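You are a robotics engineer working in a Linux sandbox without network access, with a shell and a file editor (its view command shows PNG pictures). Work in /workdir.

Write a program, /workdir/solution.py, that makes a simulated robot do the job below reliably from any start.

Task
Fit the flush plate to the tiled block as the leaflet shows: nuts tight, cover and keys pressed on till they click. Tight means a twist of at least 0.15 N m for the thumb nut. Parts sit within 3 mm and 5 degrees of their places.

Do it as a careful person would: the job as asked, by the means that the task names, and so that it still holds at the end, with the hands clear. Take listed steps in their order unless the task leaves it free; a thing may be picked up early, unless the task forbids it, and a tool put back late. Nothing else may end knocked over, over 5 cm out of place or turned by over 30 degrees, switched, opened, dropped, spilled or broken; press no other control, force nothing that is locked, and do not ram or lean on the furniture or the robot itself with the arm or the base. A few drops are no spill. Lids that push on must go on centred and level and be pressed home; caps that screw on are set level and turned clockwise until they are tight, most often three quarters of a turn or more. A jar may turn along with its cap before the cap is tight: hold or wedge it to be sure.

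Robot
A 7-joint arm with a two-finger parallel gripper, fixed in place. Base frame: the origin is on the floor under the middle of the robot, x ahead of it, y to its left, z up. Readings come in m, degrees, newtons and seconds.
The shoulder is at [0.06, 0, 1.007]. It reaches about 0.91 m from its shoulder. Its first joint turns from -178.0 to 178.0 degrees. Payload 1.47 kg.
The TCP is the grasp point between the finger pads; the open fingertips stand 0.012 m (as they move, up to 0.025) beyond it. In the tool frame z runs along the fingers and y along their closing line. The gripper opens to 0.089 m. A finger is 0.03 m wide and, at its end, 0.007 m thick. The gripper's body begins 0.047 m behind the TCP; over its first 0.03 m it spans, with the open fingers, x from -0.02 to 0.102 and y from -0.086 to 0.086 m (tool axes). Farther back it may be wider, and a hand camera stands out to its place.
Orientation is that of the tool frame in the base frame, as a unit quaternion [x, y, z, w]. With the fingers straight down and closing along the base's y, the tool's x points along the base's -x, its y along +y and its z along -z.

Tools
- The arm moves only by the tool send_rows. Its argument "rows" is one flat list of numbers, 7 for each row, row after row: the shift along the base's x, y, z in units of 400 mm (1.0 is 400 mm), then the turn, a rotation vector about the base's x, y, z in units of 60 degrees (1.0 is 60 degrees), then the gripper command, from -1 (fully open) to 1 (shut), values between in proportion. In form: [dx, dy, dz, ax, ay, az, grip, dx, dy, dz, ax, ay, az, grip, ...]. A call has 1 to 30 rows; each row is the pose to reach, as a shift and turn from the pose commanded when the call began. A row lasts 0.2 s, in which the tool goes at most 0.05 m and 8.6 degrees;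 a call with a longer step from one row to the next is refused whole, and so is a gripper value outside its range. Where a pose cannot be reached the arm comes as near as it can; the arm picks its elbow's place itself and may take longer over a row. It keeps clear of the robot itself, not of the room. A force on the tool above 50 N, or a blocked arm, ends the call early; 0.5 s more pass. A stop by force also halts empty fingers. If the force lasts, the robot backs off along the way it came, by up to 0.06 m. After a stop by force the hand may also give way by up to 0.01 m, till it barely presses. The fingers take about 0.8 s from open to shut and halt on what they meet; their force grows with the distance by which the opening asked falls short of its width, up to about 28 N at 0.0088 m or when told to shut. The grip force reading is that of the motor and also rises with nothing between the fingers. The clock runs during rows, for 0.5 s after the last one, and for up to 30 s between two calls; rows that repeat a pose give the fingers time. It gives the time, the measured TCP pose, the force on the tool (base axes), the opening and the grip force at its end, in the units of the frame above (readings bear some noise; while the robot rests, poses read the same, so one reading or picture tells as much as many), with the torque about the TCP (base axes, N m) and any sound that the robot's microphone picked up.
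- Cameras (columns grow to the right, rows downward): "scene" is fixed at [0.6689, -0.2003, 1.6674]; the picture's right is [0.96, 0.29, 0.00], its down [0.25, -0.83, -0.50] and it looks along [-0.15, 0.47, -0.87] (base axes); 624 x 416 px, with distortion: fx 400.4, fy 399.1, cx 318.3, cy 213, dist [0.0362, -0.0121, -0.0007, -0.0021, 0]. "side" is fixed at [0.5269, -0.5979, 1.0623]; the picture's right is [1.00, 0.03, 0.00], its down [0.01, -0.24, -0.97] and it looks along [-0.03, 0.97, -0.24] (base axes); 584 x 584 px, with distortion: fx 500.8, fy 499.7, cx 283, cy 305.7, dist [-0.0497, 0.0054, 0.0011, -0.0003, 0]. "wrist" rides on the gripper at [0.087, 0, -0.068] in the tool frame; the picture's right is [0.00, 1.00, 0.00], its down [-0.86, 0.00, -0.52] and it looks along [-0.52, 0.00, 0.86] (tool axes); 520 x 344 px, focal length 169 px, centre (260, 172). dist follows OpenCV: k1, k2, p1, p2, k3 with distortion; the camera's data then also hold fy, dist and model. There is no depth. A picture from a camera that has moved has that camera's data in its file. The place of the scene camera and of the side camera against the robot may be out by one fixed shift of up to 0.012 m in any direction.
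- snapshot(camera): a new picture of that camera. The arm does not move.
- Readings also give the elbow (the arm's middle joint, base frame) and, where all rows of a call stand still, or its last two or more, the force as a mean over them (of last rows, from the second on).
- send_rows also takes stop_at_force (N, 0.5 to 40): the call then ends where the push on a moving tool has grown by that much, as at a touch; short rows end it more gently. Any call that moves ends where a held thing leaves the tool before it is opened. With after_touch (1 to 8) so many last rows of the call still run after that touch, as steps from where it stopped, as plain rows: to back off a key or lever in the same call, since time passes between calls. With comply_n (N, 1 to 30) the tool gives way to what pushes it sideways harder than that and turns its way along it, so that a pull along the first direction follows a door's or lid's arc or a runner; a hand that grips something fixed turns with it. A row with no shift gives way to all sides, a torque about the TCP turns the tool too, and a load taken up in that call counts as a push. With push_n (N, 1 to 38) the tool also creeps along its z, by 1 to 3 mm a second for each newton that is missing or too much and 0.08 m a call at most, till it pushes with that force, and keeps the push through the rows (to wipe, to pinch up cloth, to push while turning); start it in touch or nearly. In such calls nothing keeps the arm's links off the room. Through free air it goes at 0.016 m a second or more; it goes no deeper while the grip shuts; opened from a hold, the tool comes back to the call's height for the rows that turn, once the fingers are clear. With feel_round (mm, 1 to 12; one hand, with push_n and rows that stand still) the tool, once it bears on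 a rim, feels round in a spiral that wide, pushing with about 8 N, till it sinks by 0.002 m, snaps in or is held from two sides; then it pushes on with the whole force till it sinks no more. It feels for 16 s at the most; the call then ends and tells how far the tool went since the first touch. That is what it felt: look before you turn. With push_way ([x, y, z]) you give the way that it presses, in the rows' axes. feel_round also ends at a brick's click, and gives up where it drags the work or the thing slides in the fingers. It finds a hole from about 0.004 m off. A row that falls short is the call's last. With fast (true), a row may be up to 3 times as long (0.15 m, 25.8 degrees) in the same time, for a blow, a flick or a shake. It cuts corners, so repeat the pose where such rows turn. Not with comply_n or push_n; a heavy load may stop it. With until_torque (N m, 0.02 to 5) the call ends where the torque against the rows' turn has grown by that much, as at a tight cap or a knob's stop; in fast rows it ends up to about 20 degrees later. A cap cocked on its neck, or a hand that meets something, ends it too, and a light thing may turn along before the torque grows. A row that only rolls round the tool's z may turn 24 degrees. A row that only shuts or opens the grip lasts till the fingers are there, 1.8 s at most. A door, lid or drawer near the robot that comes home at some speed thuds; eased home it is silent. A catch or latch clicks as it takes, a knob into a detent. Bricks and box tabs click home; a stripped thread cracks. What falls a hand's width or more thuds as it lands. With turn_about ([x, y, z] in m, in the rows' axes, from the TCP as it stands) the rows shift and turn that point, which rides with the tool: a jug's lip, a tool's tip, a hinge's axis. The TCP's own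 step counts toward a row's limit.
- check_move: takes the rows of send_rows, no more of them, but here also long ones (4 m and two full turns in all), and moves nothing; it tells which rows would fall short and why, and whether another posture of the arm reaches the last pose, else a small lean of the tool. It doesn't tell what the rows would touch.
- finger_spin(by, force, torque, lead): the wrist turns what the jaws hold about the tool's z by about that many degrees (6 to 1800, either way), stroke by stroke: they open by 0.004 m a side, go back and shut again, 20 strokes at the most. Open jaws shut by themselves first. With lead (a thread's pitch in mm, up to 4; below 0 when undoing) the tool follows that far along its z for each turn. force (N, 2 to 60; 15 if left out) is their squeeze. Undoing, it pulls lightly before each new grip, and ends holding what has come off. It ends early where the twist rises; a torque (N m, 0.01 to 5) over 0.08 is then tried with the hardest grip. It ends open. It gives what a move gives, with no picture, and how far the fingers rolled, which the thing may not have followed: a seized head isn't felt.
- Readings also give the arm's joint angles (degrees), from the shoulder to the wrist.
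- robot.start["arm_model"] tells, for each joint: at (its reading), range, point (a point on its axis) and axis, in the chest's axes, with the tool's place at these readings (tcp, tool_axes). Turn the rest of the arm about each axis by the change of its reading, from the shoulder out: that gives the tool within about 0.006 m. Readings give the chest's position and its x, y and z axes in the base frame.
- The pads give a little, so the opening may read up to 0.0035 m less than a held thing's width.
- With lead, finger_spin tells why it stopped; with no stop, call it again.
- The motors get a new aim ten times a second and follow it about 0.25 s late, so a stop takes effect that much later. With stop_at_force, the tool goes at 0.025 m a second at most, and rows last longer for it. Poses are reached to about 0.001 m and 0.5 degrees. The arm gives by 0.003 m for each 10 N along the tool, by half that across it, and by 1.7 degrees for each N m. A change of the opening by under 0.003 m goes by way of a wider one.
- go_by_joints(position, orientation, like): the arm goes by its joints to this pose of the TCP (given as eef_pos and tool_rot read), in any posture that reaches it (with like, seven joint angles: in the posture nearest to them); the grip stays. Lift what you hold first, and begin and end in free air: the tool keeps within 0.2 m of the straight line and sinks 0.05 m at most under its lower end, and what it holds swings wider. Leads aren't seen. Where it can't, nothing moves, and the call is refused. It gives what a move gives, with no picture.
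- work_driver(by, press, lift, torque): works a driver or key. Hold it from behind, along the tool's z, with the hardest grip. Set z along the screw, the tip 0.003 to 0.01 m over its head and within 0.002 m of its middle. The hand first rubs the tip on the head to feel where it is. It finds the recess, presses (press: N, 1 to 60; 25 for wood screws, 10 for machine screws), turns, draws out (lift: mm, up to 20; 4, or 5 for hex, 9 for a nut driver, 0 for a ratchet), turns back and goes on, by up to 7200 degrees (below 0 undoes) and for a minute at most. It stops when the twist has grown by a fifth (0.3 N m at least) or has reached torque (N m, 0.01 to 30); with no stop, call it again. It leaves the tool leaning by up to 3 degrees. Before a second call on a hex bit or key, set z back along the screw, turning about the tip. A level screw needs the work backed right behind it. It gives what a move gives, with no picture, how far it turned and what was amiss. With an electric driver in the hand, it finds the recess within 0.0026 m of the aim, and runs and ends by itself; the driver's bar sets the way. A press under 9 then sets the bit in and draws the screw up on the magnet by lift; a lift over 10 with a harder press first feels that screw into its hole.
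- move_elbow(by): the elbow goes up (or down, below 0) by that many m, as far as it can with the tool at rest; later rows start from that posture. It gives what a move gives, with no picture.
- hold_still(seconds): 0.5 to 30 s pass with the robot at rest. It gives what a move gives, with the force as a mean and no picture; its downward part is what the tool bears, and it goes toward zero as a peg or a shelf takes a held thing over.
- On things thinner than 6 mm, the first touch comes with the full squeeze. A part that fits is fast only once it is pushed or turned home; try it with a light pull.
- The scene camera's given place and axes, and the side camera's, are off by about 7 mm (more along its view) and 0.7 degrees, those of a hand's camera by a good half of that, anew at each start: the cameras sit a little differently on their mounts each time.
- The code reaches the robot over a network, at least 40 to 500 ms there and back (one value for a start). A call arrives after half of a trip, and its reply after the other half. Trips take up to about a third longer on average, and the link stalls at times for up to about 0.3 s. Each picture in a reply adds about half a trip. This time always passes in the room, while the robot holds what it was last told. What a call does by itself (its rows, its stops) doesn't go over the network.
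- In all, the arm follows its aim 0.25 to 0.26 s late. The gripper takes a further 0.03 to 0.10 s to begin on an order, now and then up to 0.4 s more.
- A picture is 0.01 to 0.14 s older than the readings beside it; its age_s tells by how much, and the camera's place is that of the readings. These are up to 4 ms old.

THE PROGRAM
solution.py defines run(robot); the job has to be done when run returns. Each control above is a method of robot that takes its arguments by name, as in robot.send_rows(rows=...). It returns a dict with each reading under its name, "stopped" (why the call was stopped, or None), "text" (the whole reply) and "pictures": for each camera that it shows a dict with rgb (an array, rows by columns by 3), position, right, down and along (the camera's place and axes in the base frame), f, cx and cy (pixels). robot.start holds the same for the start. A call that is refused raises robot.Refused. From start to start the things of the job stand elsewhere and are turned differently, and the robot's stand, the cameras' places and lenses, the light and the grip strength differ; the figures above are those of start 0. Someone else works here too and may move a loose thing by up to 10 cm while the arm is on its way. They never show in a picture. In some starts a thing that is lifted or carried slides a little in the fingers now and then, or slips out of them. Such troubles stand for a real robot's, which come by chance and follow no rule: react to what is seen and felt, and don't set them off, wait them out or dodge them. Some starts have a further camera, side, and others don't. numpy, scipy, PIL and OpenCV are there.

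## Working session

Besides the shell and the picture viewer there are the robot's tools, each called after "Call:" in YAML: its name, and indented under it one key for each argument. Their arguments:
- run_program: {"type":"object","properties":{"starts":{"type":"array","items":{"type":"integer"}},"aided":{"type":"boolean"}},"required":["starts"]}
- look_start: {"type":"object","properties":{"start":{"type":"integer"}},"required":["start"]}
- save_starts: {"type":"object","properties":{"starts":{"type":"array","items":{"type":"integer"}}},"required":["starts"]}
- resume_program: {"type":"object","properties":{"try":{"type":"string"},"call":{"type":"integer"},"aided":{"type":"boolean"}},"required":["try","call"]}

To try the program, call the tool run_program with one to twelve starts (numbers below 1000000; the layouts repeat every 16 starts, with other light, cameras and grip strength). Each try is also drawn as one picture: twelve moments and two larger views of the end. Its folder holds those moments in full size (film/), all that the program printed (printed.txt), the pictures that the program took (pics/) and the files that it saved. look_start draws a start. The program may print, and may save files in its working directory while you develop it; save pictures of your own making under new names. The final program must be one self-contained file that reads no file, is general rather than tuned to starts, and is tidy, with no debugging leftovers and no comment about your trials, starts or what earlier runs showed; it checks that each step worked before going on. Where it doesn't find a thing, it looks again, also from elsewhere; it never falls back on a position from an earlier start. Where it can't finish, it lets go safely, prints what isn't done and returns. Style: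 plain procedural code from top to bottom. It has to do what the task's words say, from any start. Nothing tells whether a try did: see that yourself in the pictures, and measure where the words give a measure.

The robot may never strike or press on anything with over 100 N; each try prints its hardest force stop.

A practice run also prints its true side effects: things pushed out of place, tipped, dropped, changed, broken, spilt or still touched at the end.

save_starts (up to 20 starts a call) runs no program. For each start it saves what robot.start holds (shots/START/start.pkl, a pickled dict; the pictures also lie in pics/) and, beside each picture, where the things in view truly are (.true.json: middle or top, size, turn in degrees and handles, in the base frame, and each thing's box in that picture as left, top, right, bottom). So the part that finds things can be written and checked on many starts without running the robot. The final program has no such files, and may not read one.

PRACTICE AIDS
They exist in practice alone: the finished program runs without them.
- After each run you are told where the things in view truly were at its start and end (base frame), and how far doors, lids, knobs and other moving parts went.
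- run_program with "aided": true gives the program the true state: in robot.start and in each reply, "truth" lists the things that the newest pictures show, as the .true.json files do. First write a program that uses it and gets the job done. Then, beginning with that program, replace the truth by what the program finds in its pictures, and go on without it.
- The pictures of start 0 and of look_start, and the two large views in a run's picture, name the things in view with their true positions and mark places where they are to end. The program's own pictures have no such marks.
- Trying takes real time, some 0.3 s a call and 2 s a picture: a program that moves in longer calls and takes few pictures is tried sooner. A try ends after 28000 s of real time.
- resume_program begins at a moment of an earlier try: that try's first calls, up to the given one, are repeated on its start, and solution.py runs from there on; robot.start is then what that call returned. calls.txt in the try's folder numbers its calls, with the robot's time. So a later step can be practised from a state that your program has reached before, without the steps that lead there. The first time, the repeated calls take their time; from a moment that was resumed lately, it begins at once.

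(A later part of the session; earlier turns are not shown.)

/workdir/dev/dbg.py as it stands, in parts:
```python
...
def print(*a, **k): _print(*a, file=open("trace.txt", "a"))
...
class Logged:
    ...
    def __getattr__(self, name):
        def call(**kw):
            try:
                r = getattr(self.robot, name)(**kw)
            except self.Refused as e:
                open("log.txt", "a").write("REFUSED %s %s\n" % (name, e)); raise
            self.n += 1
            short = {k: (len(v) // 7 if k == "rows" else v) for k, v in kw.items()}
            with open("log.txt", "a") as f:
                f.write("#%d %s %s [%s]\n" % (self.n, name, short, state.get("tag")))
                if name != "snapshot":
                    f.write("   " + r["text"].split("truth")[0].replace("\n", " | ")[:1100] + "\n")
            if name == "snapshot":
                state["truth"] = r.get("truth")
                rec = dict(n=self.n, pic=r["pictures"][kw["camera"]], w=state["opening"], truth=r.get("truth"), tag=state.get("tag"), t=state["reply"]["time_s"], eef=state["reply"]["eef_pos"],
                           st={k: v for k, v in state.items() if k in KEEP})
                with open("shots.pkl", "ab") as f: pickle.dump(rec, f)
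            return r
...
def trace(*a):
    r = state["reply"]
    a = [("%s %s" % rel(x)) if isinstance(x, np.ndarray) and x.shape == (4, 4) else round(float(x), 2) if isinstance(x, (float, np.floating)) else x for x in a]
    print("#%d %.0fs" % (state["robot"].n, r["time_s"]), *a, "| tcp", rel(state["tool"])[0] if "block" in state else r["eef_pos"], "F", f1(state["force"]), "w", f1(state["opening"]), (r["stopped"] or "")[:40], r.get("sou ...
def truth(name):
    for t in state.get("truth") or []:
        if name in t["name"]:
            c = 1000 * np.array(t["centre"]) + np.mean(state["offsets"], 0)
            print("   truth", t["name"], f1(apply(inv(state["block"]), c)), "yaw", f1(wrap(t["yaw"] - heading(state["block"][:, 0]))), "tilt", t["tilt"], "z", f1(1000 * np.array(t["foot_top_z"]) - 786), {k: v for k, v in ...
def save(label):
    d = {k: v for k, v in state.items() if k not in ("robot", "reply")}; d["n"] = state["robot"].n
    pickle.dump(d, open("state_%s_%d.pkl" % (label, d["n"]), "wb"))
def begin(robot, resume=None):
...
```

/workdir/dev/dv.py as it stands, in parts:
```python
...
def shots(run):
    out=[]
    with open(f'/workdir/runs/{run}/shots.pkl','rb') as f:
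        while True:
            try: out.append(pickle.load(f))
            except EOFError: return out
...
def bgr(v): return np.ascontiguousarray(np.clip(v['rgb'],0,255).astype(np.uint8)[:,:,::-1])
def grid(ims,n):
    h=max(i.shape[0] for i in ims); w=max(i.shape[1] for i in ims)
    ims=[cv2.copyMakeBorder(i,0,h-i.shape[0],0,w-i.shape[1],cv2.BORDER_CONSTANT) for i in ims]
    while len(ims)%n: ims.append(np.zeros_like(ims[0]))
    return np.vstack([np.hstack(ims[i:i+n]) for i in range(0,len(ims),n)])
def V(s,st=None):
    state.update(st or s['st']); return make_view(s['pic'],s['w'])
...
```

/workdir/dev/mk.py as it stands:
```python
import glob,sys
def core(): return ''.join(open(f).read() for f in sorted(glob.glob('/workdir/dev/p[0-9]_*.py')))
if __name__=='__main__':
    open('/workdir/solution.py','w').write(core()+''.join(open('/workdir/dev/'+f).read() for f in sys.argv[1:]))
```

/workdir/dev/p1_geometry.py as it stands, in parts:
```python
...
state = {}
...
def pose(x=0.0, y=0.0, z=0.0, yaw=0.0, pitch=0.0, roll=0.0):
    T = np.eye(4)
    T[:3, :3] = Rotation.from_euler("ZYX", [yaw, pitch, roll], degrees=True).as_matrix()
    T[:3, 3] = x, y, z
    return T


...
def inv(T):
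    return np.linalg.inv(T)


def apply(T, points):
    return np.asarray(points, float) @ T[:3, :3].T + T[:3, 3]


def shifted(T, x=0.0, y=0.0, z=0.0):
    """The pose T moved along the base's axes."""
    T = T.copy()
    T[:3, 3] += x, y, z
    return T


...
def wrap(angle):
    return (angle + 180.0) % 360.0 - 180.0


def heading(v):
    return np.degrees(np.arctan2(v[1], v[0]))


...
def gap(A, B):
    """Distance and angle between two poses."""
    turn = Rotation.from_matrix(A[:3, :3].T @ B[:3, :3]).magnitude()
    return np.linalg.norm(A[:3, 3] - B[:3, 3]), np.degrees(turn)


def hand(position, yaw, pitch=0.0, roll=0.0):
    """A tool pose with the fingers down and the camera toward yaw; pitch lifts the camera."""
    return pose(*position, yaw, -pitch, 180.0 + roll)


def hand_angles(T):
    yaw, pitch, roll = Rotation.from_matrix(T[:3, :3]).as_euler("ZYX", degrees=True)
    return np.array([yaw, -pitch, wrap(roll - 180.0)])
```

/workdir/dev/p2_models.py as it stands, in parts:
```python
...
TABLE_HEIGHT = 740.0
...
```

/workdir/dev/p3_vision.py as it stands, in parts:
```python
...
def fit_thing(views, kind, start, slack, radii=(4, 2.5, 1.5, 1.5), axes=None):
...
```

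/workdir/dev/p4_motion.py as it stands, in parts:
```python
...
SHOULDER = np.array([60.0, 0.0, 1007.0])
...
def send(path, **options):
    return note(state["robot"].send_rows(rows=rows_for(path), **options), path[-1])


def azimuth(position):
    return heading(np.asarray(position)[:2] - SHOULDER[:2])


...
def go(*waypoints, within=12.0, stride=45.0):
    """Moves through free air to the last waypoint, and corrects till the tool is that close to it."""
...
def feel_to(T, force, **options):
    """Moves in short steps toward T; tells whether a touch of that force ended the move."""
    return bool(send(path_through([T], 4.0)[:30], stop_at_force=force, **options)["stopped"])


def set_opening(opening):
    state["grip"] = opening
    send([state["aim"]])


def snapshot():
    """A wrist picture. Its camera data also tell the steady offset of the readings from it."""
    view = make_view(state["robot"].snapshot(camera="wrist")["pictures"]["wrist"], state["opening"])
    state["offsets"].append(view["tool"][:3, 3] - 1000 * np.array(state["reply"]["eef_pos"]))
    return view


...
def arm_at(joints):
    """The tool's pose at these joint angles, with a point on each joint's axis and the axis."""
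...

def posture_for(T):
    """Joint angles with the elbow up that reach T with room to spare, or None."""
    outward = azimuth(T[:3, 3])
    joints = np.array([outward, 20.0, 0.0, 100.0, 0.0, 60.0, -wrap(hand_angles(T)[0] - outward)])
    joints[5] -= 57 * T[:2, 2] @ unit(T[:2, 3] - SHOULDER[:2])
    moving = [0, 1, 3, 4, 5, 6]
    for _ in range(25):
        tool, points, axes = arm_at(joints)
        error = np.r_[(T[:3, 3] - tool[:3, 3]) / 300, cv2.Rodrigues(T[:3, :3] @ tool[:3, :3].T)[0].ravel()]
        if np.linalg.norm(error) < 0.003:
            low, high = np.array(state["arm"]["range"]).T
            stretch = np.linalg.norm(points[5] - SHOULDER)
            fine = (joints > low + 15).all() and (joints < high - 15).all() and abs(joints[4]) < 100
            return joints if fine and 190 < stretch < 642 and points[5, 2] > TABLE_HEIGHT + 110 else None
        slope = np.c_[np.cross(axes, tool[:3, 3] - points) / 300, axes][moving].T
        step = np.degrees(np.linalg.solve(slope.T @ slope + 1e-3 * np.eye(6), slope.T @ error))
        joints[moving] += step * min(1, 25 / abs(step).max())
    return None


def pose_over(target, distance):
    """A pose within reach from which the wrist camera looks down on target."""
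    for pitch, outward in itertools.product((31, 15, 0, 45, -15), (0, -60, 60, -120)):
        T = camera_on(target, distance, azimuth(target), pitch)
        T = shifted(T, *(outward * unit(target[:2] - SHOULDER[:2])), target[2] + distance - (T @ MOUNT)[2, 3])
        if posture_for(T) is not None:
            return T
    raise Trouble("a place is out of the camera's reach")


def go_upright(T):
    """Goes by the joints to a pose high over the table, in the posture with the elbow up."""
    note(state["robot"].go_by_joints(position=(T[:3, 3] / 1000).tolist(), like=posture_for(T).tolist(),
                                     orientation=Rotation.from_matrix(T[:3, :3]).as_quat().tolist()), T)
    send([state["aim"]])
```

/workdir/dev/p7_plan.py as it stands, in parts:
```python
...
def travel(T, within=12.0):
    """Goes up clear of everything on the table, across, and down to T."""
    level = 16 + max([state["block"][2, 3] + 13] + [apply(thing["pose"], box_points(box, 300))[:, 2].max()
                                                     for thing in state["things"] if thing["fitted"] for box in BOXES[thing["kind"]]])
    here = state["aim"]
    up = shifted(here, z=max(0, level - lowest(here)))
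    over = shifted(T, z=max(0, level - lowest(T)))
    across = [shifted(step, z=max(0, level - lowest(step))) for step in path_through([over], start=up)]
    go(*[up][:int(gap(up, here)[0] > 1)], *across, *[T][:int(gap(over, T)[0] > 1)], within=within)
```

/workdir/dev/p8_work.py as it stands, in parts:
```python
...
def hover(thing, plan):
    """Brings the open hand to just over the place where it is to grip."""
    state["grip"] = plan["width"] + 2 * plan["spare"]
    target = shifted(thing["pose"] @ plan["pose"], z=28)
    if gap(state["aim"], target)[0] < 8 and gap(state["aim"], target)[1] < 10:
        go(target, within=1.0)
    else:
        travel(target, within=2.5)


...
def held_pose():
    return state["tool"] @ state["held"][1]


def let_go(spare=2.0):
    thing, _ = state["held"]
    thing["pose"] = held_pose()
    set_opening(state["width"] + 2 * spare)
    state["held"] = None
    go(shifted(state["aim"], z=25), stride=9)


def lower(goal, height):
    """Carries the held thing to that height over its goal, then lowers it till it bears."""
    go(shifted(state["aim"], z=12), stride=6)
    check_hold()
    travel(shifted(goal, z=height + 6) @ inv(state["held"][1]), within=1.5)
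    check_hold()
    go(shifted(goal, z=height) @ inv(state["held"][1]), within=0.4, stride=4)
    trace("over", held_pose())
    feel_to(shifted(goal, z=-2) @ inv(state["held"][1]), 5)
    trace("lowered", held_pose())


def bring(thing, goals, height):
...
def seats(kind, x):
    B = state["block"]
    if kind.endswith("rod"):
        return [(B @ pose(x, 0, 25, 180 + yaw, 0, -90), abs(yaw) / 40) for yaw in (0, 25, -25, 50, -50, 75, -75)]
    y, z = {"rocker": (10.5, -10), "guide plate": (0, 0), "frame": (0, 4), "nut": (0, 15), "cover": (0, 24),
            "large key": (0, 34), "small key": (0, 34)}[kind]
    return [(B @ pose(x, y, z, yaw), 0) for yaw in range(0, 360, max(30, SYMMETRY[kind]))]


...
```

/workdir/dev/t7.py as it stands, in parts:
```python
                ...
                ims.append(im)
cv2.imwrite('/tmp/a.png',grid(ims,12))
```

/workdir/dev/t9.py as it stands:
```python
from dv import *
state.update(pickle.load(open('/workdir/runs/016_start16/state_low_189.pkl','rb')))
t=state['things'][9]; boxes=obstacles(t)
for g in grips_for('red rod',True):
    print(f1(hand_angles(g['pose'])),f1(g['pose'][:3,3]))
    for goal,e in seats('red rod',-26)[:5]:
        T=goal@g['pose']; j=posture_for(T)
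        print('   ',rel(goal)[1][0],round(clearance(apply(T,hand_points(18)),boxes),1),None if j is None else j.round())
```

```bash
cd /workdir/dev; python3 - <<'EOF'
s=open('p4_motion.py').read()
i=s.index('def posture_for(T):'); j=s.index('def pose_over(')
s=s[:i]+'''def solve_joints(T, joints):
    """Joint angles near the given ones that reach T with the third joint kept, or None."""
    moving = [0, 1, 3, 4, 5, 6]
    for _ in range(20):
        tool, points, axes = arm_at(joints)
        error = np.r_[(T[:3, 3] - tool[:3, 3]) / 300, cv2.Rodrigues(T[:3, :3] @ tool[:3, :3].T)[0].ravel()]
        if np.linalg.norm(error) < 0.004:
            return joints
        slope = np.c_[np.cross(axes, tool[:3, 3] - points) / 300, axes][moving].T
        step = np.degrees(np.linalg.solve(slope.T @ slope + 1e-3 * np.eye(6), slope.T @ error))
        joints[moving] += step * min(1, 25 / abs(step).max())
    return None


def posture_for(T):
    """Joint angles with the elbow up and the wrist unwound that reach T with room to spare, or None."""
    outward = azimuth(T[:3, 3])
    low, high = np.array(state["arm"]["range"]).T
    for bend in (50.0, -40.0):
        joints = solve_joints(T, np.array([outward, 25, 0, 110, 0, bend, -wrap(hand_angles(T)[0] - outward)]))
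        if joints is not None and (joints > low + 15).all() and (joints < high - 15).all() and abs(joints[4]) < 80:
            wrist = arm_at(joints)[1][5]
            if 190 < np.linalg.norm(wrist - SHOULDER) < 642 and wrist[2] > TABLE_HEIGHT + 85:
                return joints
    return None


'''+s[j:]
s=s.replace('''    send([state["aim"]])

''','''    send([state["aim"]])

''')
open('p4_motion.py','w').write(s)
s=open('p8_work.py').read()
s=s.replace('''        return [(B @ pose(x, 0, 25, 180 + yaw, 0, -90), abs(yaw) / 40) for yaw in (0, 25, -25, 50, -50, 75, -75)]''',
'''        inward = azimuth(apply(B, (x, 0, 0))) + 90 - heading(B[:, 0])
        return [(B @ pose(x, 0, z, inward + yaw, 0, -90), abs(yaw) / 10 + (z - 23) / 3)
                for yaw in (0, 15, -15, 30, -30) for z in (23, 27, 31)]''')
s=s.replace('''    travel(shifted(goal, z=height + 6) @ inv(state["held"][1]), within=1.5)
''','''    over = shifted(goal, z=height + 6) @ inv(state["held"][1])
    if hand_angles(over)[1] > 45:
        travel(hand(over[:3, 3] + (0, 0, 50), azimuth(over[:3, 3])))
        go_upright(shifted(over, z=55))
    travel(over, within=1.5)
''')
s=s.replace('''    if gap(state["aim"], target)[0] < 8''','''    if gap(state["aim"], target)[0] < 8''')
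open('p8_work.py','w').write(s)
s=open('p7_plan.py').read()
s=s.replace('''    here = state["aim"]
    up = shifted''','''    here = state["aim"]
    if np.linalg.norm(T[:2, 3] - here[:2, 3]) < 8 and gap(here, T)[1] < 10:
        return go(shifted(T, z=max(0, here[2, 3] - T[2, 3] - 10)) if here[2, 3] - T[2, 3] < 20 else T, T, within=within)
    up = shifted''').replace('return go(shifted(T, z=max(0, here[2, 3] - T[2, 3] - 10)) if here[2, 3] - T[2, 3] < 20 else T, T, within=within)','return go(T, within=within)')
open('p7_plan.py','w').write(s)
s=open('p8_work.py').read()
s=s.replace('''    target = shifted(thing["pose"] @ plan["pose"], z=28)
    if gap(state["aim"], target)[0] < 8 and gap(state["aim"], target)[1] < 10:
        go(target, within=1.0)
    else:
        travel(target, within=2.5)
''','''    travel(shifted(thing["pose"] @ plan["pose"], z=28), within=3)
''')
open('p8_work.py','w').write(s)
EOF
python3 t9.py | head -24; cat > x5.py <<'EOF'
def run(robot):
    begin(robot, "016_start16/state_done_192.pkl"); robot = state["robot"]
    state["things"][9]["pose"] = state["block"] @ pose(-26, 0, 7, 0, 0, -90)
    for i, x in ((10, 26),):
        t = state["things"][i]; state["tag"] = t["kind"]
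        bring(t, seats(t["kind"], x), 20); save("low")
        let_go(3); t["fitted"] = True; t["pose"] = state["block"] @ pose(26, 0, 7, 0, 0, -90); save("done")
        v = snapshot(); trace("placed", *fit_thing([v], t["kind"], t["pose"], (2, 2, 2, 2, 0, 2))); truth("rod")
    t = state["things"][11]; state["tag"] = t["kind"]
    bring(t, seats("cover", 0), 22); save("low"); snapshot(); truth("cover")
    for f in (10, 20, 30):
        feel_to(shifted(state["aim"], z=-12), f); trace("push", f, held_pose()); snapshot(); truth("cover")
    save("pushed")
EOF
python3 mk.py dbg.py x5.py
```

```text
[-90.0, -12.0, 0.0] [0.0, -7.9, 22.0]
    -178.7 6.7 None
    -178.7 17.3 None
    -178.7 17.3 None
    -163.7 3.7 None
    -163.7 3.7 None
[-90.0, -18.0, 0.0] [0.0, -6.0, 22.9]
    -178.7 4.1 None
    -178.7 6.7 None
    -178.7 20.5 [ 46.  46.   0. 135.   0. -74.   0.]
    -163.7 1.4 None
    -163.7 6.4 None
[-90.0, -24.0, 0.0] [0.0, -1.4, 23.4]
    -178.7 -4.8 [ 46.  43.   0. 137.   0. -66.   0.]
    -178.7 3.1 [ 46.  43.   0. 137.   0. -65.   0.]
    -178.7 5.1 [ 46.  42.   0. 137.   0. -65.   0.]
    -163.7 -4.8 [ 34.  44.   0. 133. -28. -64.   1.]
    -163.7 0.7 [ 33.  43.   0. 133. -29. -63.   2.]
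[-90.0, -30.0, 0.0] [0.0, -2.7, 23.6]
    -178.7 -4.4 [ 46.  38.   0. 138.   0. -56.   0.]
    -178.7 1.7 [ 46.  37.   0. 139.   0. -56.   0.]
    -178.7 5.3 [ 46.  36.   0. 139.   0. -55.   0.]
    -163.7 -4.4 [ 33.  39.   0. 135. -30. -54.   4.]
    -163.7 0.0 [ 33.  38.   0. 135. -30. -54.   4.]
```

Call:
resume_program:
  try: "016_start16"
  call: 192
  aided: true

```text
start 16: the program ran to its end; ended at 451 s after 56 calls; force stops 0; side effects: flush cover is still touched; picture: runs/017_start16/film.png
truly, at the start (base frame, m): rocker middle [0.312, 0.517, 0.754], turned -143.0 degrees; push rod middle [0.778, 0.007, 0.747], turned -49.0 degrees; rocker middle [0.314, 0.367, 0.748], turned -150.0 degrees; push rod middle [0.7, -0.053, 0.747], turned -172.0 degrees; guide plate middle [0.177, 0.606, 0.754], turned -48.0 degrees; mounting frame middle [0.322, 0.659, 0.753], turned -48.0 degrees; thumb nut middle [0.839, 0.133, 0.745], turned -125.0 degrees; thumb nut middle [0.478, 0.161, 0.745], turned -78.0 degrees; cover plate middle [0.728, 0.233, 0.758], turned -45.0 degrees; large flush key middle [0.413, 0.263, 0.748], turned -126.0 degrees; small flush key middle [0.664, 0.067, 0.754], turned 81.0 degrees; rocker board middle [0.276, 0.618, 0.744], turned -48.0 degrees; tiled block middle [0.491, 0.414, 0.769], turned -45.0 degrees
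truly, at the end (base frame, m): push rod middle [0.473, 0.432, 0.779], turned 75.0 degrees; push rod middle [0.51, 0.395, 0.779], turned 146.0 degrees; guide plate middle [0.491, 0.414, 0.789], turned -45.0 degrees; mounting frame middle [0.49, 0.414, 0.793], turned 135.0 degrees; thumb nut middle [0.839, 0.133, 0.745], turned -125.0 degrees; cover plate middle [0.491, 0.414, 0.798], turned -45.0 degrees; large flush key middle [0.413, 0.263, 0.748], turned -126.0 degrees; small flush key middle [0.664, 0.067, 0.754], turned 81.0 degrees; tiled block middle [0.491, 0.414, 0.769], turned -45.0 degrees; flush plate leaflet middle [0.676, 0.655, 0.873], turned -48.0 degrees; key board middle [0.686, 0.191, 0.758], turned -45.0 degrees; rocker board middle [0.276, 0.618, 0.744], turned -48.0 degrees
```

```bash
cd /workdir/runs; d=$(ls -d 017*); cut -c1-220 $d/trace.txt; ls $d | grep state; head -3 $d/calls.txt; tail -2 $d/calls.txt
```

```text
#200 400s refit blue rod [465.7, -174.4, -38.8] [-126.9, 0.0, -1.2] 0.93 0.95 | tcp [460.9, -170.8, 12.4] F [-0.5, 0.9, 0.3] w 26.2  
#200 400s plan {'width': 14, 'cost': np.float64(14.178722608172896), 'spare': 6, 'final': True} [-90.0, -18.0, 0.0] [0.0, -6.0, 22.9] [26.0, -0.0, 31.0] [176.3, 0.0, -90.0] | tcp [460.9, -170.8, 12.4] F [-0.5, 0.9, 0.3] 
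#203 403s down [460.9, -170.8, -15.9] [143.1, 18.0, 180.0] | tcp [460.7, -170.6, -16.9] F [0.5, 1.1, 0.1] w 26.2  
#204 404s shut | tcp [460.7, -170.7, -17.0] F [0.1, 0.1, 0.2] w 13.8  
#206 405s hold [466.0, -175.2, -25.6] [-126.9, 0.4, -0.1] q 0.97 d [-0.6, -0.1, 0.1] [0.0, 0.3, 0.1] | tcp [460.6, -171.2, -4.0] F [-0.1, -0.4, -0.4] w 13.8  
#212 416s hold [25.9, 1.7, 56.6] [176.4, -0.2, -95.5] q 0.90 d [-0.8, -0.1, 1.0] [0.0, 5.5, 0.1] | tcp [24.9, -20.7, 63.9] F [0.4, 0.8, 0.7] w 13.8  
#217 420s over [26.3, 0.3, 49.9] [176.4, -0.0, -90.0] | tcp [24.9, -21.4, 56.1] F [-0.4, 0.3, 0.2] w 13.8  
#218 422s lowered [25.4, -1.0, 28.1] [176.4, -0.0, -90.0] | tcp [24.0, -22.7, 34.3] F [-0.2, -0.4, -0.3] w 13.8  
#221 424s placed [25.6, -0.2, 5.6] [-0.0, 0.2, -89.6] 0.87 | tcp [24.0, -23.0, 59.1] F [-1.1, 0.1, -0.6] w 19.5  
   truth push rod [-26.0, -0.0, -7.2] yaw 120.0 tilt 0 z [-28.0, 14.0] {}
   truth push rod [26.3, -0.0, -7.2] yaw -169.0 tilt 0 z [-28.0, 14.0] {}
#226 431s refit cover [294.9, 39.8, -16.8] [0.0, -0.0, 0.0] 0.92 0.97 | tcp [298.0, 36.1, 25.3] F [-0.3, 0.3, 0.2] w 24.0  
#226 431s plan {'width': 11.8, 'cost': np.float64(19.334644541253436), 'spare': 6, 'final': True} [90.0, 10.0, 0.0] [3.1, -3.4, 15.1] [0.0, 0.0, 24.0] [-0.0, 0.0, 0.0] | tcp [298.0, 36.1, 25.3] F [-0.3, 0.3, 0.2] w 24.0 
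#229 435s down [298.0, 36.4, -1.7] [90.0, -10.0, 180.0] | tcp [296.8, 36.3, -1.6] F [-0.1, 0.5, 0.3] w 24.0  
#230 436s shut | tcp [296.8, 36.3, -1.4] F [0.1, -0.2, 0.2] w 11.6  
#232 437s hold [292.6, 40.1, -4.7] [0.0, 0.1, -0.1] q 0.94 d [0.4, 0.1, -0.2] [0.1, 0.1, 0.0] | tcp [295.6, 36.5, 10.5] F [0.1, 0.5, -1.6] w 11.6  
#235 440s hold [1.1, 1.1, 52.2] [0.0, 0.1, -0.0] q 0.94 d [0.3, 0.1, -0.2] [0.1, 0.1, 0.0] | tcp [3.8, -2.6, 67.5] F [0.5, 0.4, -2.1] w 11.6  
#240 445s over [0.3, -0.9, 45.2] [-0.1, 0.0, -0.2] | tcp [3.4, -4.3, 60.5] F [0.1, 0.1, -0.8] w 11.6  
#241 447s lowered [-0.4, 0.0, 24.4] [0.1, -0.0, -0.1] | tcp [2.7, -3.4, 39.7] F [-0.9, -0.8, 0.3] w 11.6 stopped in row 6: the force on the tool  
   truth cover plate [0.2, 0.7, 12.9] yaw -0.0 tilt 0 z [1.0, 25.0] {}
#243 448s push 10 [-0.0, -0.5, 23.3] [-0.1, 0.0, -0.2] | tcp [3.1, -3.9, 38.7] F [-1.3, -2.8, -1.2] w 11.6 stopped in row 3: the force on the tool  
   truth cover plate [-0.5, -0.0, 11.9] yaw -0.0 tilt 0 z [0.0, 24.0] {}
#245 450s push 20 [0.0, -0.5, 23.3] [-0.0, -0.1, -0.1] | tcp [3.1, -3.9, 38.7] F [0.6, -0.8, -0.2] w 11.6 stopped in row 3: the force on the tool  
   truth cover plate [-0.5, -0.0, 11.9] yaw -0.0 tilt 0 z [0.0, 24.0] {}
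#247 451s push 30 [0.0, -0.5, 23.2] [-0.0, -0.1, -0.1] | tcp [3.1, -3.9, 38.6] F [-8.5, -12.1, 20.6] w 11.6  
   truth cover plate [-0.5, -0.0, 11.9] yaw -0.0 tilt 0 z [0.0, 24.0] {}
state_done_220.pkl
state_low_218.pkl
state_low_241.pkl
state_pushed_248.pkl
1 5.9 s go_by_joints
2 6.7 s send_rows
3 6.7 s snapshot
247 450.9 s send_rows
248 450.9 s snapshot
```

```bash
cd /workdir/runs; grep -il -E "click|sound|thud|heard" */log.txt; grep -B1 -i -E "click|sound|thud|heard" 01[2-7]*/log.txt | sed 's/time_s.*chest axes[^|]*//' | cut -c1-400; cd ../dev; cat > t10.py <<'EOF'
from dv import *
S=shots(sys.argv[1]); want=[int(a) for a in sys.argv[3:]]
ims=[]
for s in S:
    if not want or s['n'] in want:
        im=up(bgr(V(s)),float(sys.argv[2])); cv2.putText(im,'%d %s'%(s['n'],s['tag']),(3,16),0,.6,(0,255,255),1); ims.append(im)
cv2.imwrite('/tmp/a.png',grid(ims,min(len(ims),int(2100/ims[0].shape[1]))))
EOF
python3 t10.py 017_start16 1.3 200 206 212 221 226 235 242 244 248
```

```text
017_start16/log.txt
017_start16/log.txt-#243 send_rows {'rows': 3, 'stop_at_force': 10} [cover]
017_start16/log.txt:   | heard: snap | stopped in row 3: the force on the tool changed by as much as was asked; the commanded pose now lies on the row's line, as far along as the tool got
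```

View /tmp/a.png

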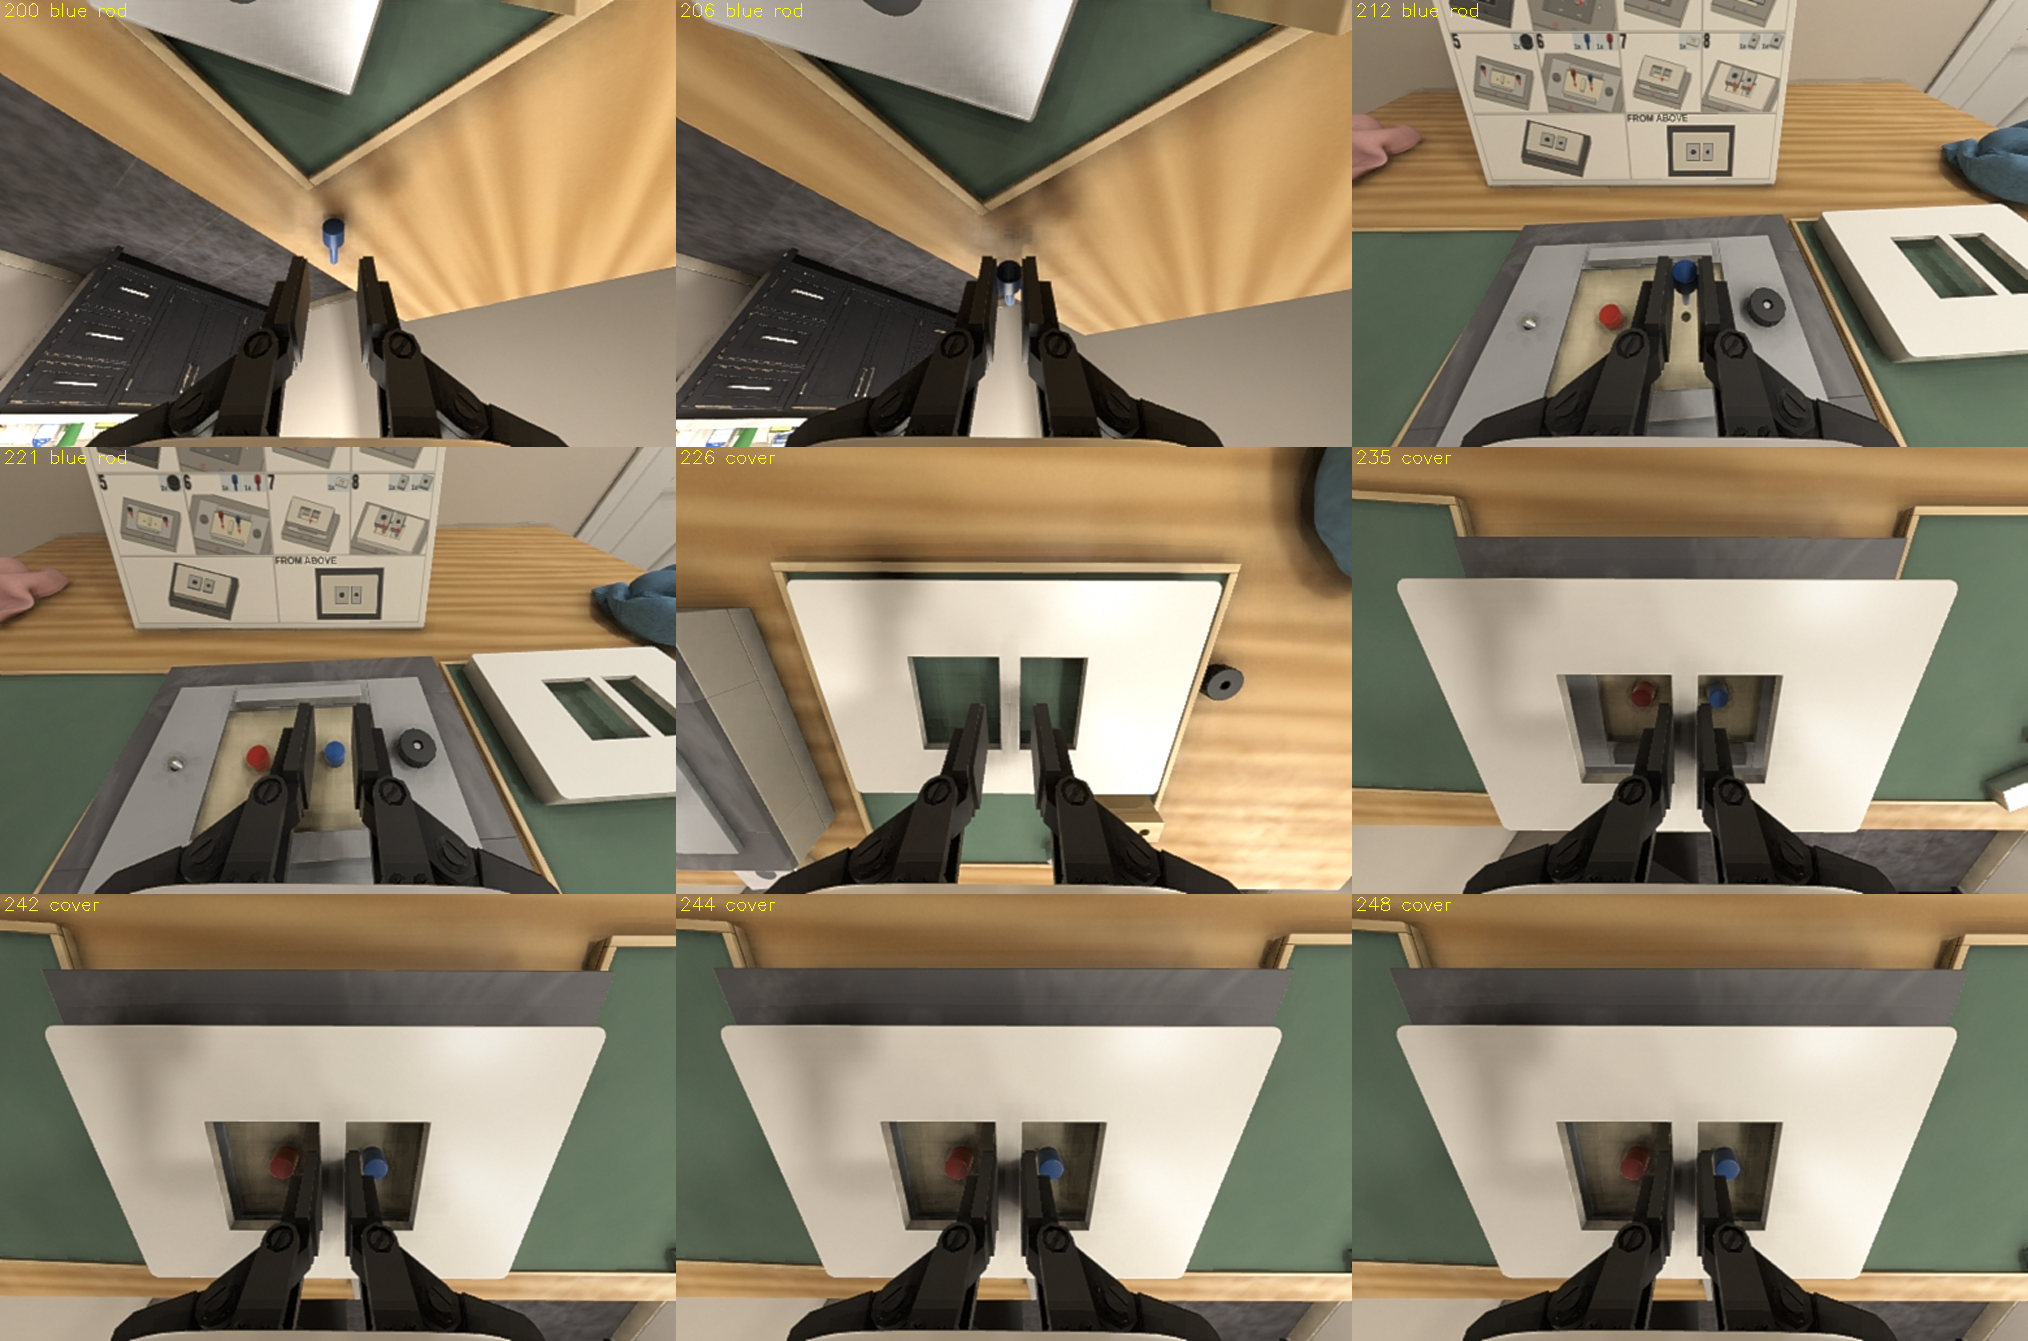

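```bash
cd /workdir/dev; sed -i 's/r.get("sound", "")/r.get("heard", "")/' dbg.py; cat > x5.py <<'EOF'
def run(robot):
    begin(robot, "017_start16/state_pushed_248.pkl"); robot = state["robot"]
    t = state["held"][0]; let_go(2); t["fitted"] = True
    v = snapshot(); trace("placed", *fit_thing([v], t["kind"], t["pose"], (2, 2, 2, 2, 2, 2))); C = fit_thing([v], t["kind"], t["pose"], (2, 2, 2, 2, 2, 2))[0]
    for i, x in ((12, -29), (13, 28.2)):
        t = state["things"][i]; state["tag"] = t["kind"]
        bring(t, [(C @ pose(x, 0, 8, yaw), 0) for yaw in (0, 180)], 14); save("low"); snapshot(); truth("key")
        for f in (5, 10, 20):
            feel_to(shifted(state["aim"], z=-6), f); trace("push", f, held_pose()); snapshot(); truth("h key")
        let_go(2); t["fitted"] = True; save("done")
        v = snapshot(); trace("placed", *fit_thing([v], t["kind"], t["pose"], (2, 2, 4, 2, 2, 2))); truth("h key")
EOF
python3 mk.py dbg.py x5.py
```

```text
(no output)
```

Call:
resume_program:
  try: "017_start16"
  call: 248
  aided: true

```text
start 16: the program ran to its end; ended at 521 s after 67 calls; force stops 0; side effects: none; picture: runs/018_start16/film.png
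truly, at the start (base frame, m): rocker middle [0.312, 0.517, 0.754], turned -143.0 degrees; push rod middle [0.778, 0.007, 0.747], turned -49.0 degrees; rocker middle [0.314, 0.367, 0.748], turned -150.0 degrees; push rod middle [0.7, -0.053, 0.747], turned -172.0 degrees; guide plate middle [0.177, 0.606, 0.754], turned -48.0 degrees; mounting frame middle [0.322, 0.659, 0.753], turned -48.0 degrees; thumb nut middle [0.839, 0.133, 0.745], turned -125.0 degrees; thumb nut middle [0.478, 0.161, 0.745], turned -78.0 degrees; cover plate middle [0.728, 0.233, 0.758], turned -45.0 degrees; large flush key middle [0.413, 0.263, 0.748], turned -126.0 degrees; small flush key middle [0.664, 0.067, 0.754], turned 81.0 degrees; rocker board middle [0.276, 0.618, 0.744], turned -48.0 degrees; tiled block middle [0.491, 0.414, 0.769], turned -45.0 degrees
truly, at the end (base frame, m): push rod middle [0.474, 0.432, 0.779], turned 75.0 degrees; push rod middle [0.51, 0.395, 0.779], turned 146.0 degrees; guide plate middle [0.492, 0.413, 0.789], turned -45.0 degrees; mounting frame middle [0.49, 0.414, 0.793], turned 135.0 degrees; thumb nut middle [0.839, 0.133, 0.745], turned -125.0 degrees; thumb nut middle [0.549, 0.356, 0.795], turned -111.0 degrees; cover plate middle [0.491, 0.414, 0.798], turned -45.0 degrees; large flush key middle [0.471, 0.434, 0.808], turned -45.0 degrees; small flush key middle [0.511, 0.393, 0.808], turned -45.0 degrees; tiled block middle [0.491, 0.414, 0.769], turned -45.0 degrees; key board middle [0.686, 0.191, 0.758], turned -45.0 degrees; flush plate leaflet middle [0.676, 0.655, 0.873], turned -48.0 degrees; rocker board middle [0.276, 0.618, 0.744], turned -48.0 degrees
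```

```bash
cd /workdir/runs; d=$(ls -d 018*); cut -c1-220 $d/trace.txt; ls $d | grep state; grep -B1 -i -E "heard" $d/log.txt | sed 's/time_s.*chest axes[^|]*//' | cut -c1-200
```

```text
#252 455s placed [0.2, -0.0, 23.5] [-0.0, -0.1, -0.1] 0.95 | tcp [3.8, -3.8, 63.4] F [0.2, -0.2, 0.2] w 15.3  
#257 461s refit large key [51.0, -161.3, -29.7] [99.4, -0.2, 0.4] 0.97 0.93 | tcp [51.9, -162.3, 14.2] F [0.7, 0.3, 0.1] w 62.6  
#257 461s plan {'width': 51, 'cost': np.float64(8.645105901104625), 'spare': 6, 'final': True} [-90.0, -0.0, 0.0] [0.0, 0.0, 15.5] [-28.8, 0.0, 31.5] [180.0, 0.1, 0.1] | tcp [51.9, -162.3, 14.2] F [0.7, 0.3, 0.1] w 62.6 
#264 468s down [51.0, -161.3, -14.3] [9.4, 0.0, 180.0] | tcp [50.0, -161.6, -13.5] F [0.2, -0.7, 0.1] w 62.6  
#265 469s shut | tcp [50.5, -161.8, -13.4] F [-0.1, -0.0, 0.1] w 50.7  
#267 470s hold [50.5, -161.6, -18.9] [99.4, -0.0, -0.6] q 0.96 d [-0.7, -0.2, 0.9] [-0.1, 0.7, 0.0] | tcp [50.8, -162.0, -1.8] F [0.4, -0.8, -0.8] w 50.7  
#269 474s hold [-28.4, 0.2, 51.9] [179.9, 0.1, 0.6] q 0.92 d [0.4, -0.1, -0.0] [-0.2, -0.6, -0.0] | tcp [-28.1, -0.4, 68.4] F [1.1, 0.1, -0.1] w 50.7  
#274 478s over [-28.6, 0.9, 46.9] [179.9, 0.0, -0.1] | tcp [-28.6, 0.2, 63.2] F [0.7, -0.2, -0.9] w 50.7  
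#275 480s lowered [-28.5, 0.2, 30.8] [179.9, 0.0, -0.1] | tcp [-28.5, -0.6, 47.1] F [-0.3, 1.3, -0.6] w 50.7 stopped in row 5: the force on the tool  
   truth large flush key [-28.8, -0.0, 21.9] yaw -0.0 tilt 0 z [14.0, 30.0] {}
   truth small flush key [367.1, -123.2, -32.1] yaw 126.0 tilt 0 z [-40.0, -24.0] {}
   truth key board [295.0, -20.0, -28.1] yaw -0.0 tilt 0 z [-46.0, -10.0] {}
#277 481s push 5 [-28.4, 0.1, 30.8] [179.9, 0.0, -0.1] | tcp [-28.5, -0.6, 47.1] F [0.4, 0.5, 0.7] w 50.7 stopped in row 2: the force on the tool  
   truth large flush key [-28.8, -0.0, 21.9] yaw -0.0 tilt 0 z [14.0, 30.0] {}
   truth small flush key [367.1, -123.2, -32.1] yaw 126.0 tilt 0 z [-40.0, -24.0] {}
#279 483s push 10 [-28.5, 0.2, 30.8] [179.9, 0.0, -0.1] | tcp [-28.5, -0.5, 47.1] F [-0.4, 0.9, 0.2] w 50.7 stopped in row 2: the force on the tool  
   truth large flush key [-28.8, -0.0, 21.9] yaw -0.0 tilt 0 z [14.0, 30.0] {}
   truth small flush key [367.1, -123.2, -32.1] yaw 126.0 tilt 0 z [-40.0, -24.0] {}
#281 484s push 20 [-28.5, 0.2, 30.7] [179.9, -0.0, 0.0] | tcp [-28.5, -0.5, 47.0] F [-3.4, -6.0, 11.0] w 50.7  
   truth large flush key [-28.8, -0.0, 21.9] yaw -0.0 tilt 0 z [14.0, 30.0] {}
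   truth small flush key [367.1, -123.2, -32.1] yaw 126.0 tilt 0 z [-40.0, -24.0] {}
#285 487s placed [-28.7, 0.4, 29.5] [180.0, -0.3, -0.1] 0.97 | tcp [-30.0, 0.3, 65.9] F [0.1, -0.4, 0.7] w 54.6  
   truth large flush key [-28.8, -0.0, 21.8] yaw -0.0 tilt 0 z [13.0, 30.0] {}
   truth small flush key [367.1, -123.2, -32.2] yaw 126.0 tilt 0 z [-40.0, -24.0] {}
#293 499s refit small key [367.1, -123.8, -24.4] [126.5, -0.4, -0.3] 1.0 1.0 | tcp [368.8, -124.8, 18.0] F [0.0, 0.5, 0.5] w 75.7  
#293 499s plan {'width': 64, 'cost': np.float64(9.613275088664317), 'spare': 6, 'final': True} [0.0, -0.0, 0.0] [0.0, 0.0, 13.0] [28.4, -0.0, 31.6] [-0.0, -0.1, -0.1] | tcp [368.8, -124.8, 18.0] F [0.0, 0.5, 0.5] w 75.7 
#297 503s down [367.1, -123.8, -11.4] [126.5, 0.0, 180.0] | tcp [367.3, -123.7, -10.0] F [1.5, 0.1, 0.2] w 75.7  
#298 505s shut | tcp [367.3, -123.9, -9.9] F [0.1, 0.3, 0.3] w 63.9  
#300 506s hold [366.8, -124.3, -12.9] [126.6, -0.8, -0.2] q 1.00 d [0.0, -0.1, -0.3] [0.0, 0.6, -0.1] | tcp [367.0, -124.5, 1.5] F [-0.8, 0.5, -1.1] w 63.9  
#302 510s hold [27.0, -0.1, 51.9] [0.1, -0.3, -0.1] q 0.90 d [-0.2, -0.1, -0.2] [0.1, 0.5, -0.2] | tcp [27.0, 0.0, 66.3] F [-1.0, 0.8, -0.6] w 63.9  
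#304 512s over [28.3, 0.2, 45.6] [-0.1, 0.1, -0.3] | tcp [28.2, 0.2, 60.1] F [0.6, -0.2, -0.1] w 63.9  
#305 514s lowered [28.0, 0.2, 30.6] [-0.1, 0.1, -0.3] | tcp [27.8, 0.3, 45.1] F [0.5, 0.3, 1.2] w 63.9 stopped in row 5: the force on the tool  
   truth large flush key [-28.8, -0.0, 21.8] yaw -0.0 tilt 0 z [13.0, 30.0] {}
   truth small flush key [27.7, -0.0, 22.8] yaw -0.0 tilt 0 z [15.0, 31.0] {}
   truth key board [295.0, -20.0, -28.2] yaw -0.0 tilt 0 z [-46.0, -10.0] {}
#307 516s push 5 [27.9, 0.0, 30.5] [-0.1, 0.1, -0.3] | tcp [27.7, 0.1, 45.0] F [-0.2, -0.4, 2.1] w 63.9 stopped in row 2: the force on the tool  
   truth large flush key [-28.8, -0.0, 21.8] yaw -0.0 tilt 0 z [13.0, 30.0] {}
   truth small flush key [27.8, -0.0, 22.8] yaw -0.0 tilt 0 z [15.0, 31.0] {}
#309 517s push 10 [28.0, 0.3, 29.7] [-0.1, 0.1, -0.0] | tcp [27.8, 0.3, 44.2] F [-3.1, -2.7, 8.4] w 63.9  
   truth large flush key [-28.8, -0.0, 21.8] yaw -0.0 tilt 0 z [13.0, 30.0] {}
   truth small flush key [27.7, -0.0, 21.8] yaw -0.0 tilt 0 z [14.0, 30.0] {}
#311 518s push 20 [28.0, 0.3, 29.6] [-0.1, 0.0, 0.0] | tcp [27.8, 0.3, 44.1] F [-6.6, -7.2, 18.1] w 63.9  
   truth large flush key [-28.8, -0.0, 21.8] yaw -0.0 tilt 0 z [13.0, 30.0] {}
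   truth small flush key [27.7, -0.0, 21.8] yaw -0.0 tilt 0 z [14.0, 30.0] {}
#315 521s placed [28.4, -0.4, 30.1] [-1.0, -0.5, 0.5] 0.82 | tcp [29.9, 0.7, 57.6] F [0.1, -0.1, 0.2] w 67.8  
   truth large flush key [-28.8, -0.0, 21.8] yaw -0.0 tilt 0 z [13.0, 30.0] {}
   truth small flush key [28.4, -0.7, 21.8] yaw -0.0 tilt 0 z [14.0, 30.0] {}
state_done_284.pkl
state_done_314.pkl
state_low_275.pkl
state_low_305.pkl
```

```bash
cd /workdir/runs; grep -A1 -E "^#(275|277|281|309|311) " 018*/log.txt | sed 's/joint angles.*chest axes[^|]*//' | cut -c1-420; cd ../dev; cat > x5.py <<'EOF'
def run(robot):
    begin(robot, "018_start16/state_done_314.pkl"); robot = state["robot"]
    B = state["block"]
    set_opening(0)
    for x in (28, -28):
        T = hand(apply(B, (x, 0, 30 + 24.3)), heading(B[:, 1]))
        go(shifted(T, z=12), within=1); feel_to(shifted(T, z=-3), 3); trace("touch")
        for f in (5, 10, 15, 20, 28, 36):
            r = send([state["aim"]] * 8, push_n=f); trace("push", f, r["text"].split("chest axes")[1][50:].split("truth")[0][:150].replace("\n", " "))
        snapshot(); truth("h key"); truth("rod")
        go(shifted(T, z=12))
EOF
python3 mk.py dbg.py x5.py
```

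```text
#275 send_rows {'rows': 5, 'stop_at_force': 5} [large key]
   time_s: 480.0 | eef_pos: [0.4708, 0.4334, 0.8332] | tool_rot: [0.924, 0.382, 0.001, 0.0] | force: [-0.3, 1.3, -0.6] | torque: [-0.02, 0.02, 0.0] | width: 0.0507 | grasp_force: 28.2 | | stopped in row 5: the force on the tool changed by as much as was asked; the commanded pose now lies on the row's line, as far along as the tool got
--
#277 send_rows {'rows': 2, 'stop_at_force': 5} [large key]
   time_s: 481.3 | eef_pos: [0.4708, 0.4333, 0.8332] | tool_rot: [0.924, 0.382, 0.001, 0.0] | force: [0.4, 0.5, 0.7] | torque: [-0.03, -0.01, -0.01] | width: 0.0507 | grasp_force: 27.4 | | stopped in row 2: the force on the tool changed by as much as was asked; the commanded pose now lies on the row's line, as far along as the tool got
--
#281 send_rows {'rows': 2, 'stop_at_force': 20} [large key]
   time_s: 483.8 | eef_pos: [0.4709, 0.4334, 0.8331] | tool_rot: [0.924, 0.382, 0.0, 0.0] | force: [-3.4, -6.0, 11.0] | torque: [-0.11, 0.18, 0.04] | width: 0.0507 | grasp_force: 27.3 | 
--
#309 send_rows {'rows': 2, 'stop_at_force': 10} [small key]
   time_s: 516.6 | eef_pos: [0.5113, 0.3942, 0.8304] | tool_rot: [0.924, -0.383, -0.001, 0.0] | force: [-3.1, -2.7, 8.4] | torque: [-0.01, -0.05, 0.03] | width: 0.0639 | grasp_force: 27.4 | 
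--
#311 send_rows {'rows': 2, 'stop_at_force': 20} [small key]
   time_s: 517.7 | eef_pos: [0.5113, 0.3942, 0.8303] | tool_rot: [0.924, -0.383, 0.0, 0.0] | force: [-6.6, -7.2, 18.1] | torque: [-0.1, 0.05, 0.06] | width: 0.0639 | grasp_force: 28.1 | 
```

Call:
resume_program:
  try: "018_start16"
  call: 314
  aided: true

```text
start 16: the program ran to its end; ended at 563 s after 27 calls; force stops 0; side effects: none; picture: runs/019_start16/film.png
truly, at the start (base frame, m): rocker middle [0.312, 0.517, 0.754], turned -143.0 degrees; push rod middle [0.778, 0.007, 0.747], turned -49.0 degrees; rocker middle [0.314, 0.367, 0.748], turned -150.0 degrees; push rod middle [0.7, -0.053, 0.747], turned -172.0 degrees; guide plate middle [0.177, 0.606, 0.754], turned -48.0 degrees; mounting frame middle [0.322, 0.659, 0.753], turned -48.0 degrees; thumb nut middle [0.839, 0.133, 0.745], turned -125.0 degrees; thumb nut middle [0.478, 0.161, 0.745], turned -78.0 degrees; cover plate middle [0.728, 0.233, 0.758], turned -45.0 degrees; large flush key middle [0.413, 0.263, 0.748], turned -126.0 degrees; small flush key middle [0.664, 0.067, 0.754], turned 81.0 degrees; rocker board middle [0.276, 0.618, 0.744], turned -48.0 degrees; tiled block middle [0.491, 0.414, 0.769], turned -45.0 degrees
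truly, at the end (base frame, m): guide plate middle [0.492, 0.413, 0.789], turned -45.0 degrees; mounting frame middle [0.491, 0.414, 0.793], turned 135.0 degrees; thumb nut middle [0.839, 0.133, 0.745], turned -125.0 degrees; cover plate middle [0.49, 0.412, 0.798], turned -45.0 degrees; large flush key middle [0.47, 0.433, 0.808], turned -45.0 degrees; small flush key middle [0.51, 0.392, 0.808], turned -45.0 degrees; tiled block middle [0.492, 0.414, 0.769], turned -45.0 degrees; rocker board middle [0.276, 0.618, 0.744], turned -48.0 degrees; flush plate leaflet middle [0.676, 0.655, 0.873], turned -48.0 degrees; key board middle [0.686, 0.191, 0.758], turned -45.0 degrees
```

```bash
cd /workdir/runs; d=$(ls -d 019*); cut -c1-260 $d/trace.txt
```

```text
#318 528s touch | tcp [28.2, -0.9, 54.2] F [1.9, 0.6, 1.4] w 0.0 stopped in row 4: the force on the tool  snap
#319 530s push 5 1, -0.0001, 1.0]] | tcp [28.0, -1.0, 54.1] F [-0.5, -1.0, 4.9] w 0.0  
#320 532s push 10 2, -0.0002, 1.0]] | tcp [28.0, -1.0, 54.1] F [-2.6, -2.9, 9.6] w 0.0  
#321 534s push 15 4, -0.0003, 1.0]] | tcp [28.1, -1.0, 54.1] F [-4.8, -4.8, 14.4] w 0.0  
#322 536s push 20 5, -0.0004, 1.0]] | tcp [28.0, -0.9, 54.1] F [-6.7, -6.6, 19.5] w 0.0  
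#323 538s push 28 7, -0.0006, 1.0]] | tcp [28.1, -0.8, 54.0] F [-10.1, -9.8, 27.1] w 0.0  
#324 541s push 36 9, -0.0007, 1.0]] heard: pop | tcp [28.2, 0.5, 54.0] F [-11.6, -10.7, 34.9] w 0.0  pop
   truth large flush key [-28.8, -0.0, 21.8] yaw -0.0 tilt 0 z [13.0, 30.0] {}
   truth small flush key [27.7, -0.0, 21.8] yaw -0.0 tilt 0 z [14.0, 30.0] {}
#332 548s touch | tcp [-28.0, 1.4, 54.4] F [0.6, 0.5, 1.5] w 0.0 stopped in row 4: the force on the tool  snap
#333 550s push 5 1, -0.0001, 1.0]] | tcp [-28.0, 1.4, 54.3] F [-1.6, -1.4, 4.7] w 0.0  
#334 552s push 10 2, -0.0002, 1.0]] | tcp [-28.0, 1.5, 54.3] F [-3.2, -3.5, 9.4] w 0.0  
#335 554s push 15 4, -0.0003, 1.0]] | tcp [-28.0, 1.5, 54.3] F [-5.2, -5.4, 14.3] w 0.0  
#336 557s push 20 4, -0.0004, 1.0]] | tcp [-28.0, 1.9, 54.1] F [-5.4, -5.4, 19.1] w 0.0  
#337 559s push 28 6, -0.0006, 1.0]] | tcp [-28.1, 2.0, 54.0] F [-8.3, -8.7, 27.3] w 0.0  
#338 561s push 36 8, -0.0008, 1.0]] | tcp [-28.1, 2.1, 54.0] F [-11.2, -12.0, 35.0] w 0.0  
   truth large flush key [-28.8, -0.0, 21.8] yaw -0.0 tilt 0 z [14.0, 30.0] {}
   truth small flush key [27.7, -0.0, 21.8] yaw -0.0 tilt 0 z [14.0, 30.0] {}
```

```bash
cd /workdir/dev; python3 - <<'EOF'
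s=open('dbg.py').read()
s=s.replace('''            if name == "snapshot":
''','''            if "heard" in r["text"]: print("   HEARD", self.n, name, r.get("heard"))
            if name == "snapshot":
''')
open('dbg.py','w').write(s)
EOF
cat > x5.py <<'EOF'
def pull():
    A = state["aim"]; send([shifted(state["tool"], z=0.5), shifted(state["tool"], z=1.2), shifted(state["tool"], z=1.2), shifted(state["tool"], z=1.2)]); trace("pull")
    send([shifted(state["aim"], z=-1.0)] * 2); trace("back")
def run(robot):
    begin(robot, "018_start16/state_low_275.pkl"); robot = state["robot"]
    B = state["block"]
    pull()
    for f in (4, 8, 12, 16):
        send([state["aim"]] * 8, push_n=f); trace("held push", f)
    pull(); G = state["aim"]
    let_go(3); set_opening(0)
    T = hand(apply(B, (-28, 0, 30 + 24.3)), heading(B[:, 1]))
    for k in range(2):
        go(shifted(T, z=8)); go(shifted(T, z=2), within=0.7); trace("near")
        for f in (2, 4, 6, 9, 12):
            send([state["aim"]] * 8, push_n=f); trace("tip push", f)
        go(shifted(T, z=12)); trace("up")
    state["grip"] = 60
    go(shifted(G, z=20)); go(shifted(G, z=8), within=0.6); feel_to(shifted(G, z=1), 4); set_opening(0); trace("grip"); pull(); snapshot(); truth("large")
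EOF
python3 mk.py dbg.py x5.py
```

```text
(no output)
```

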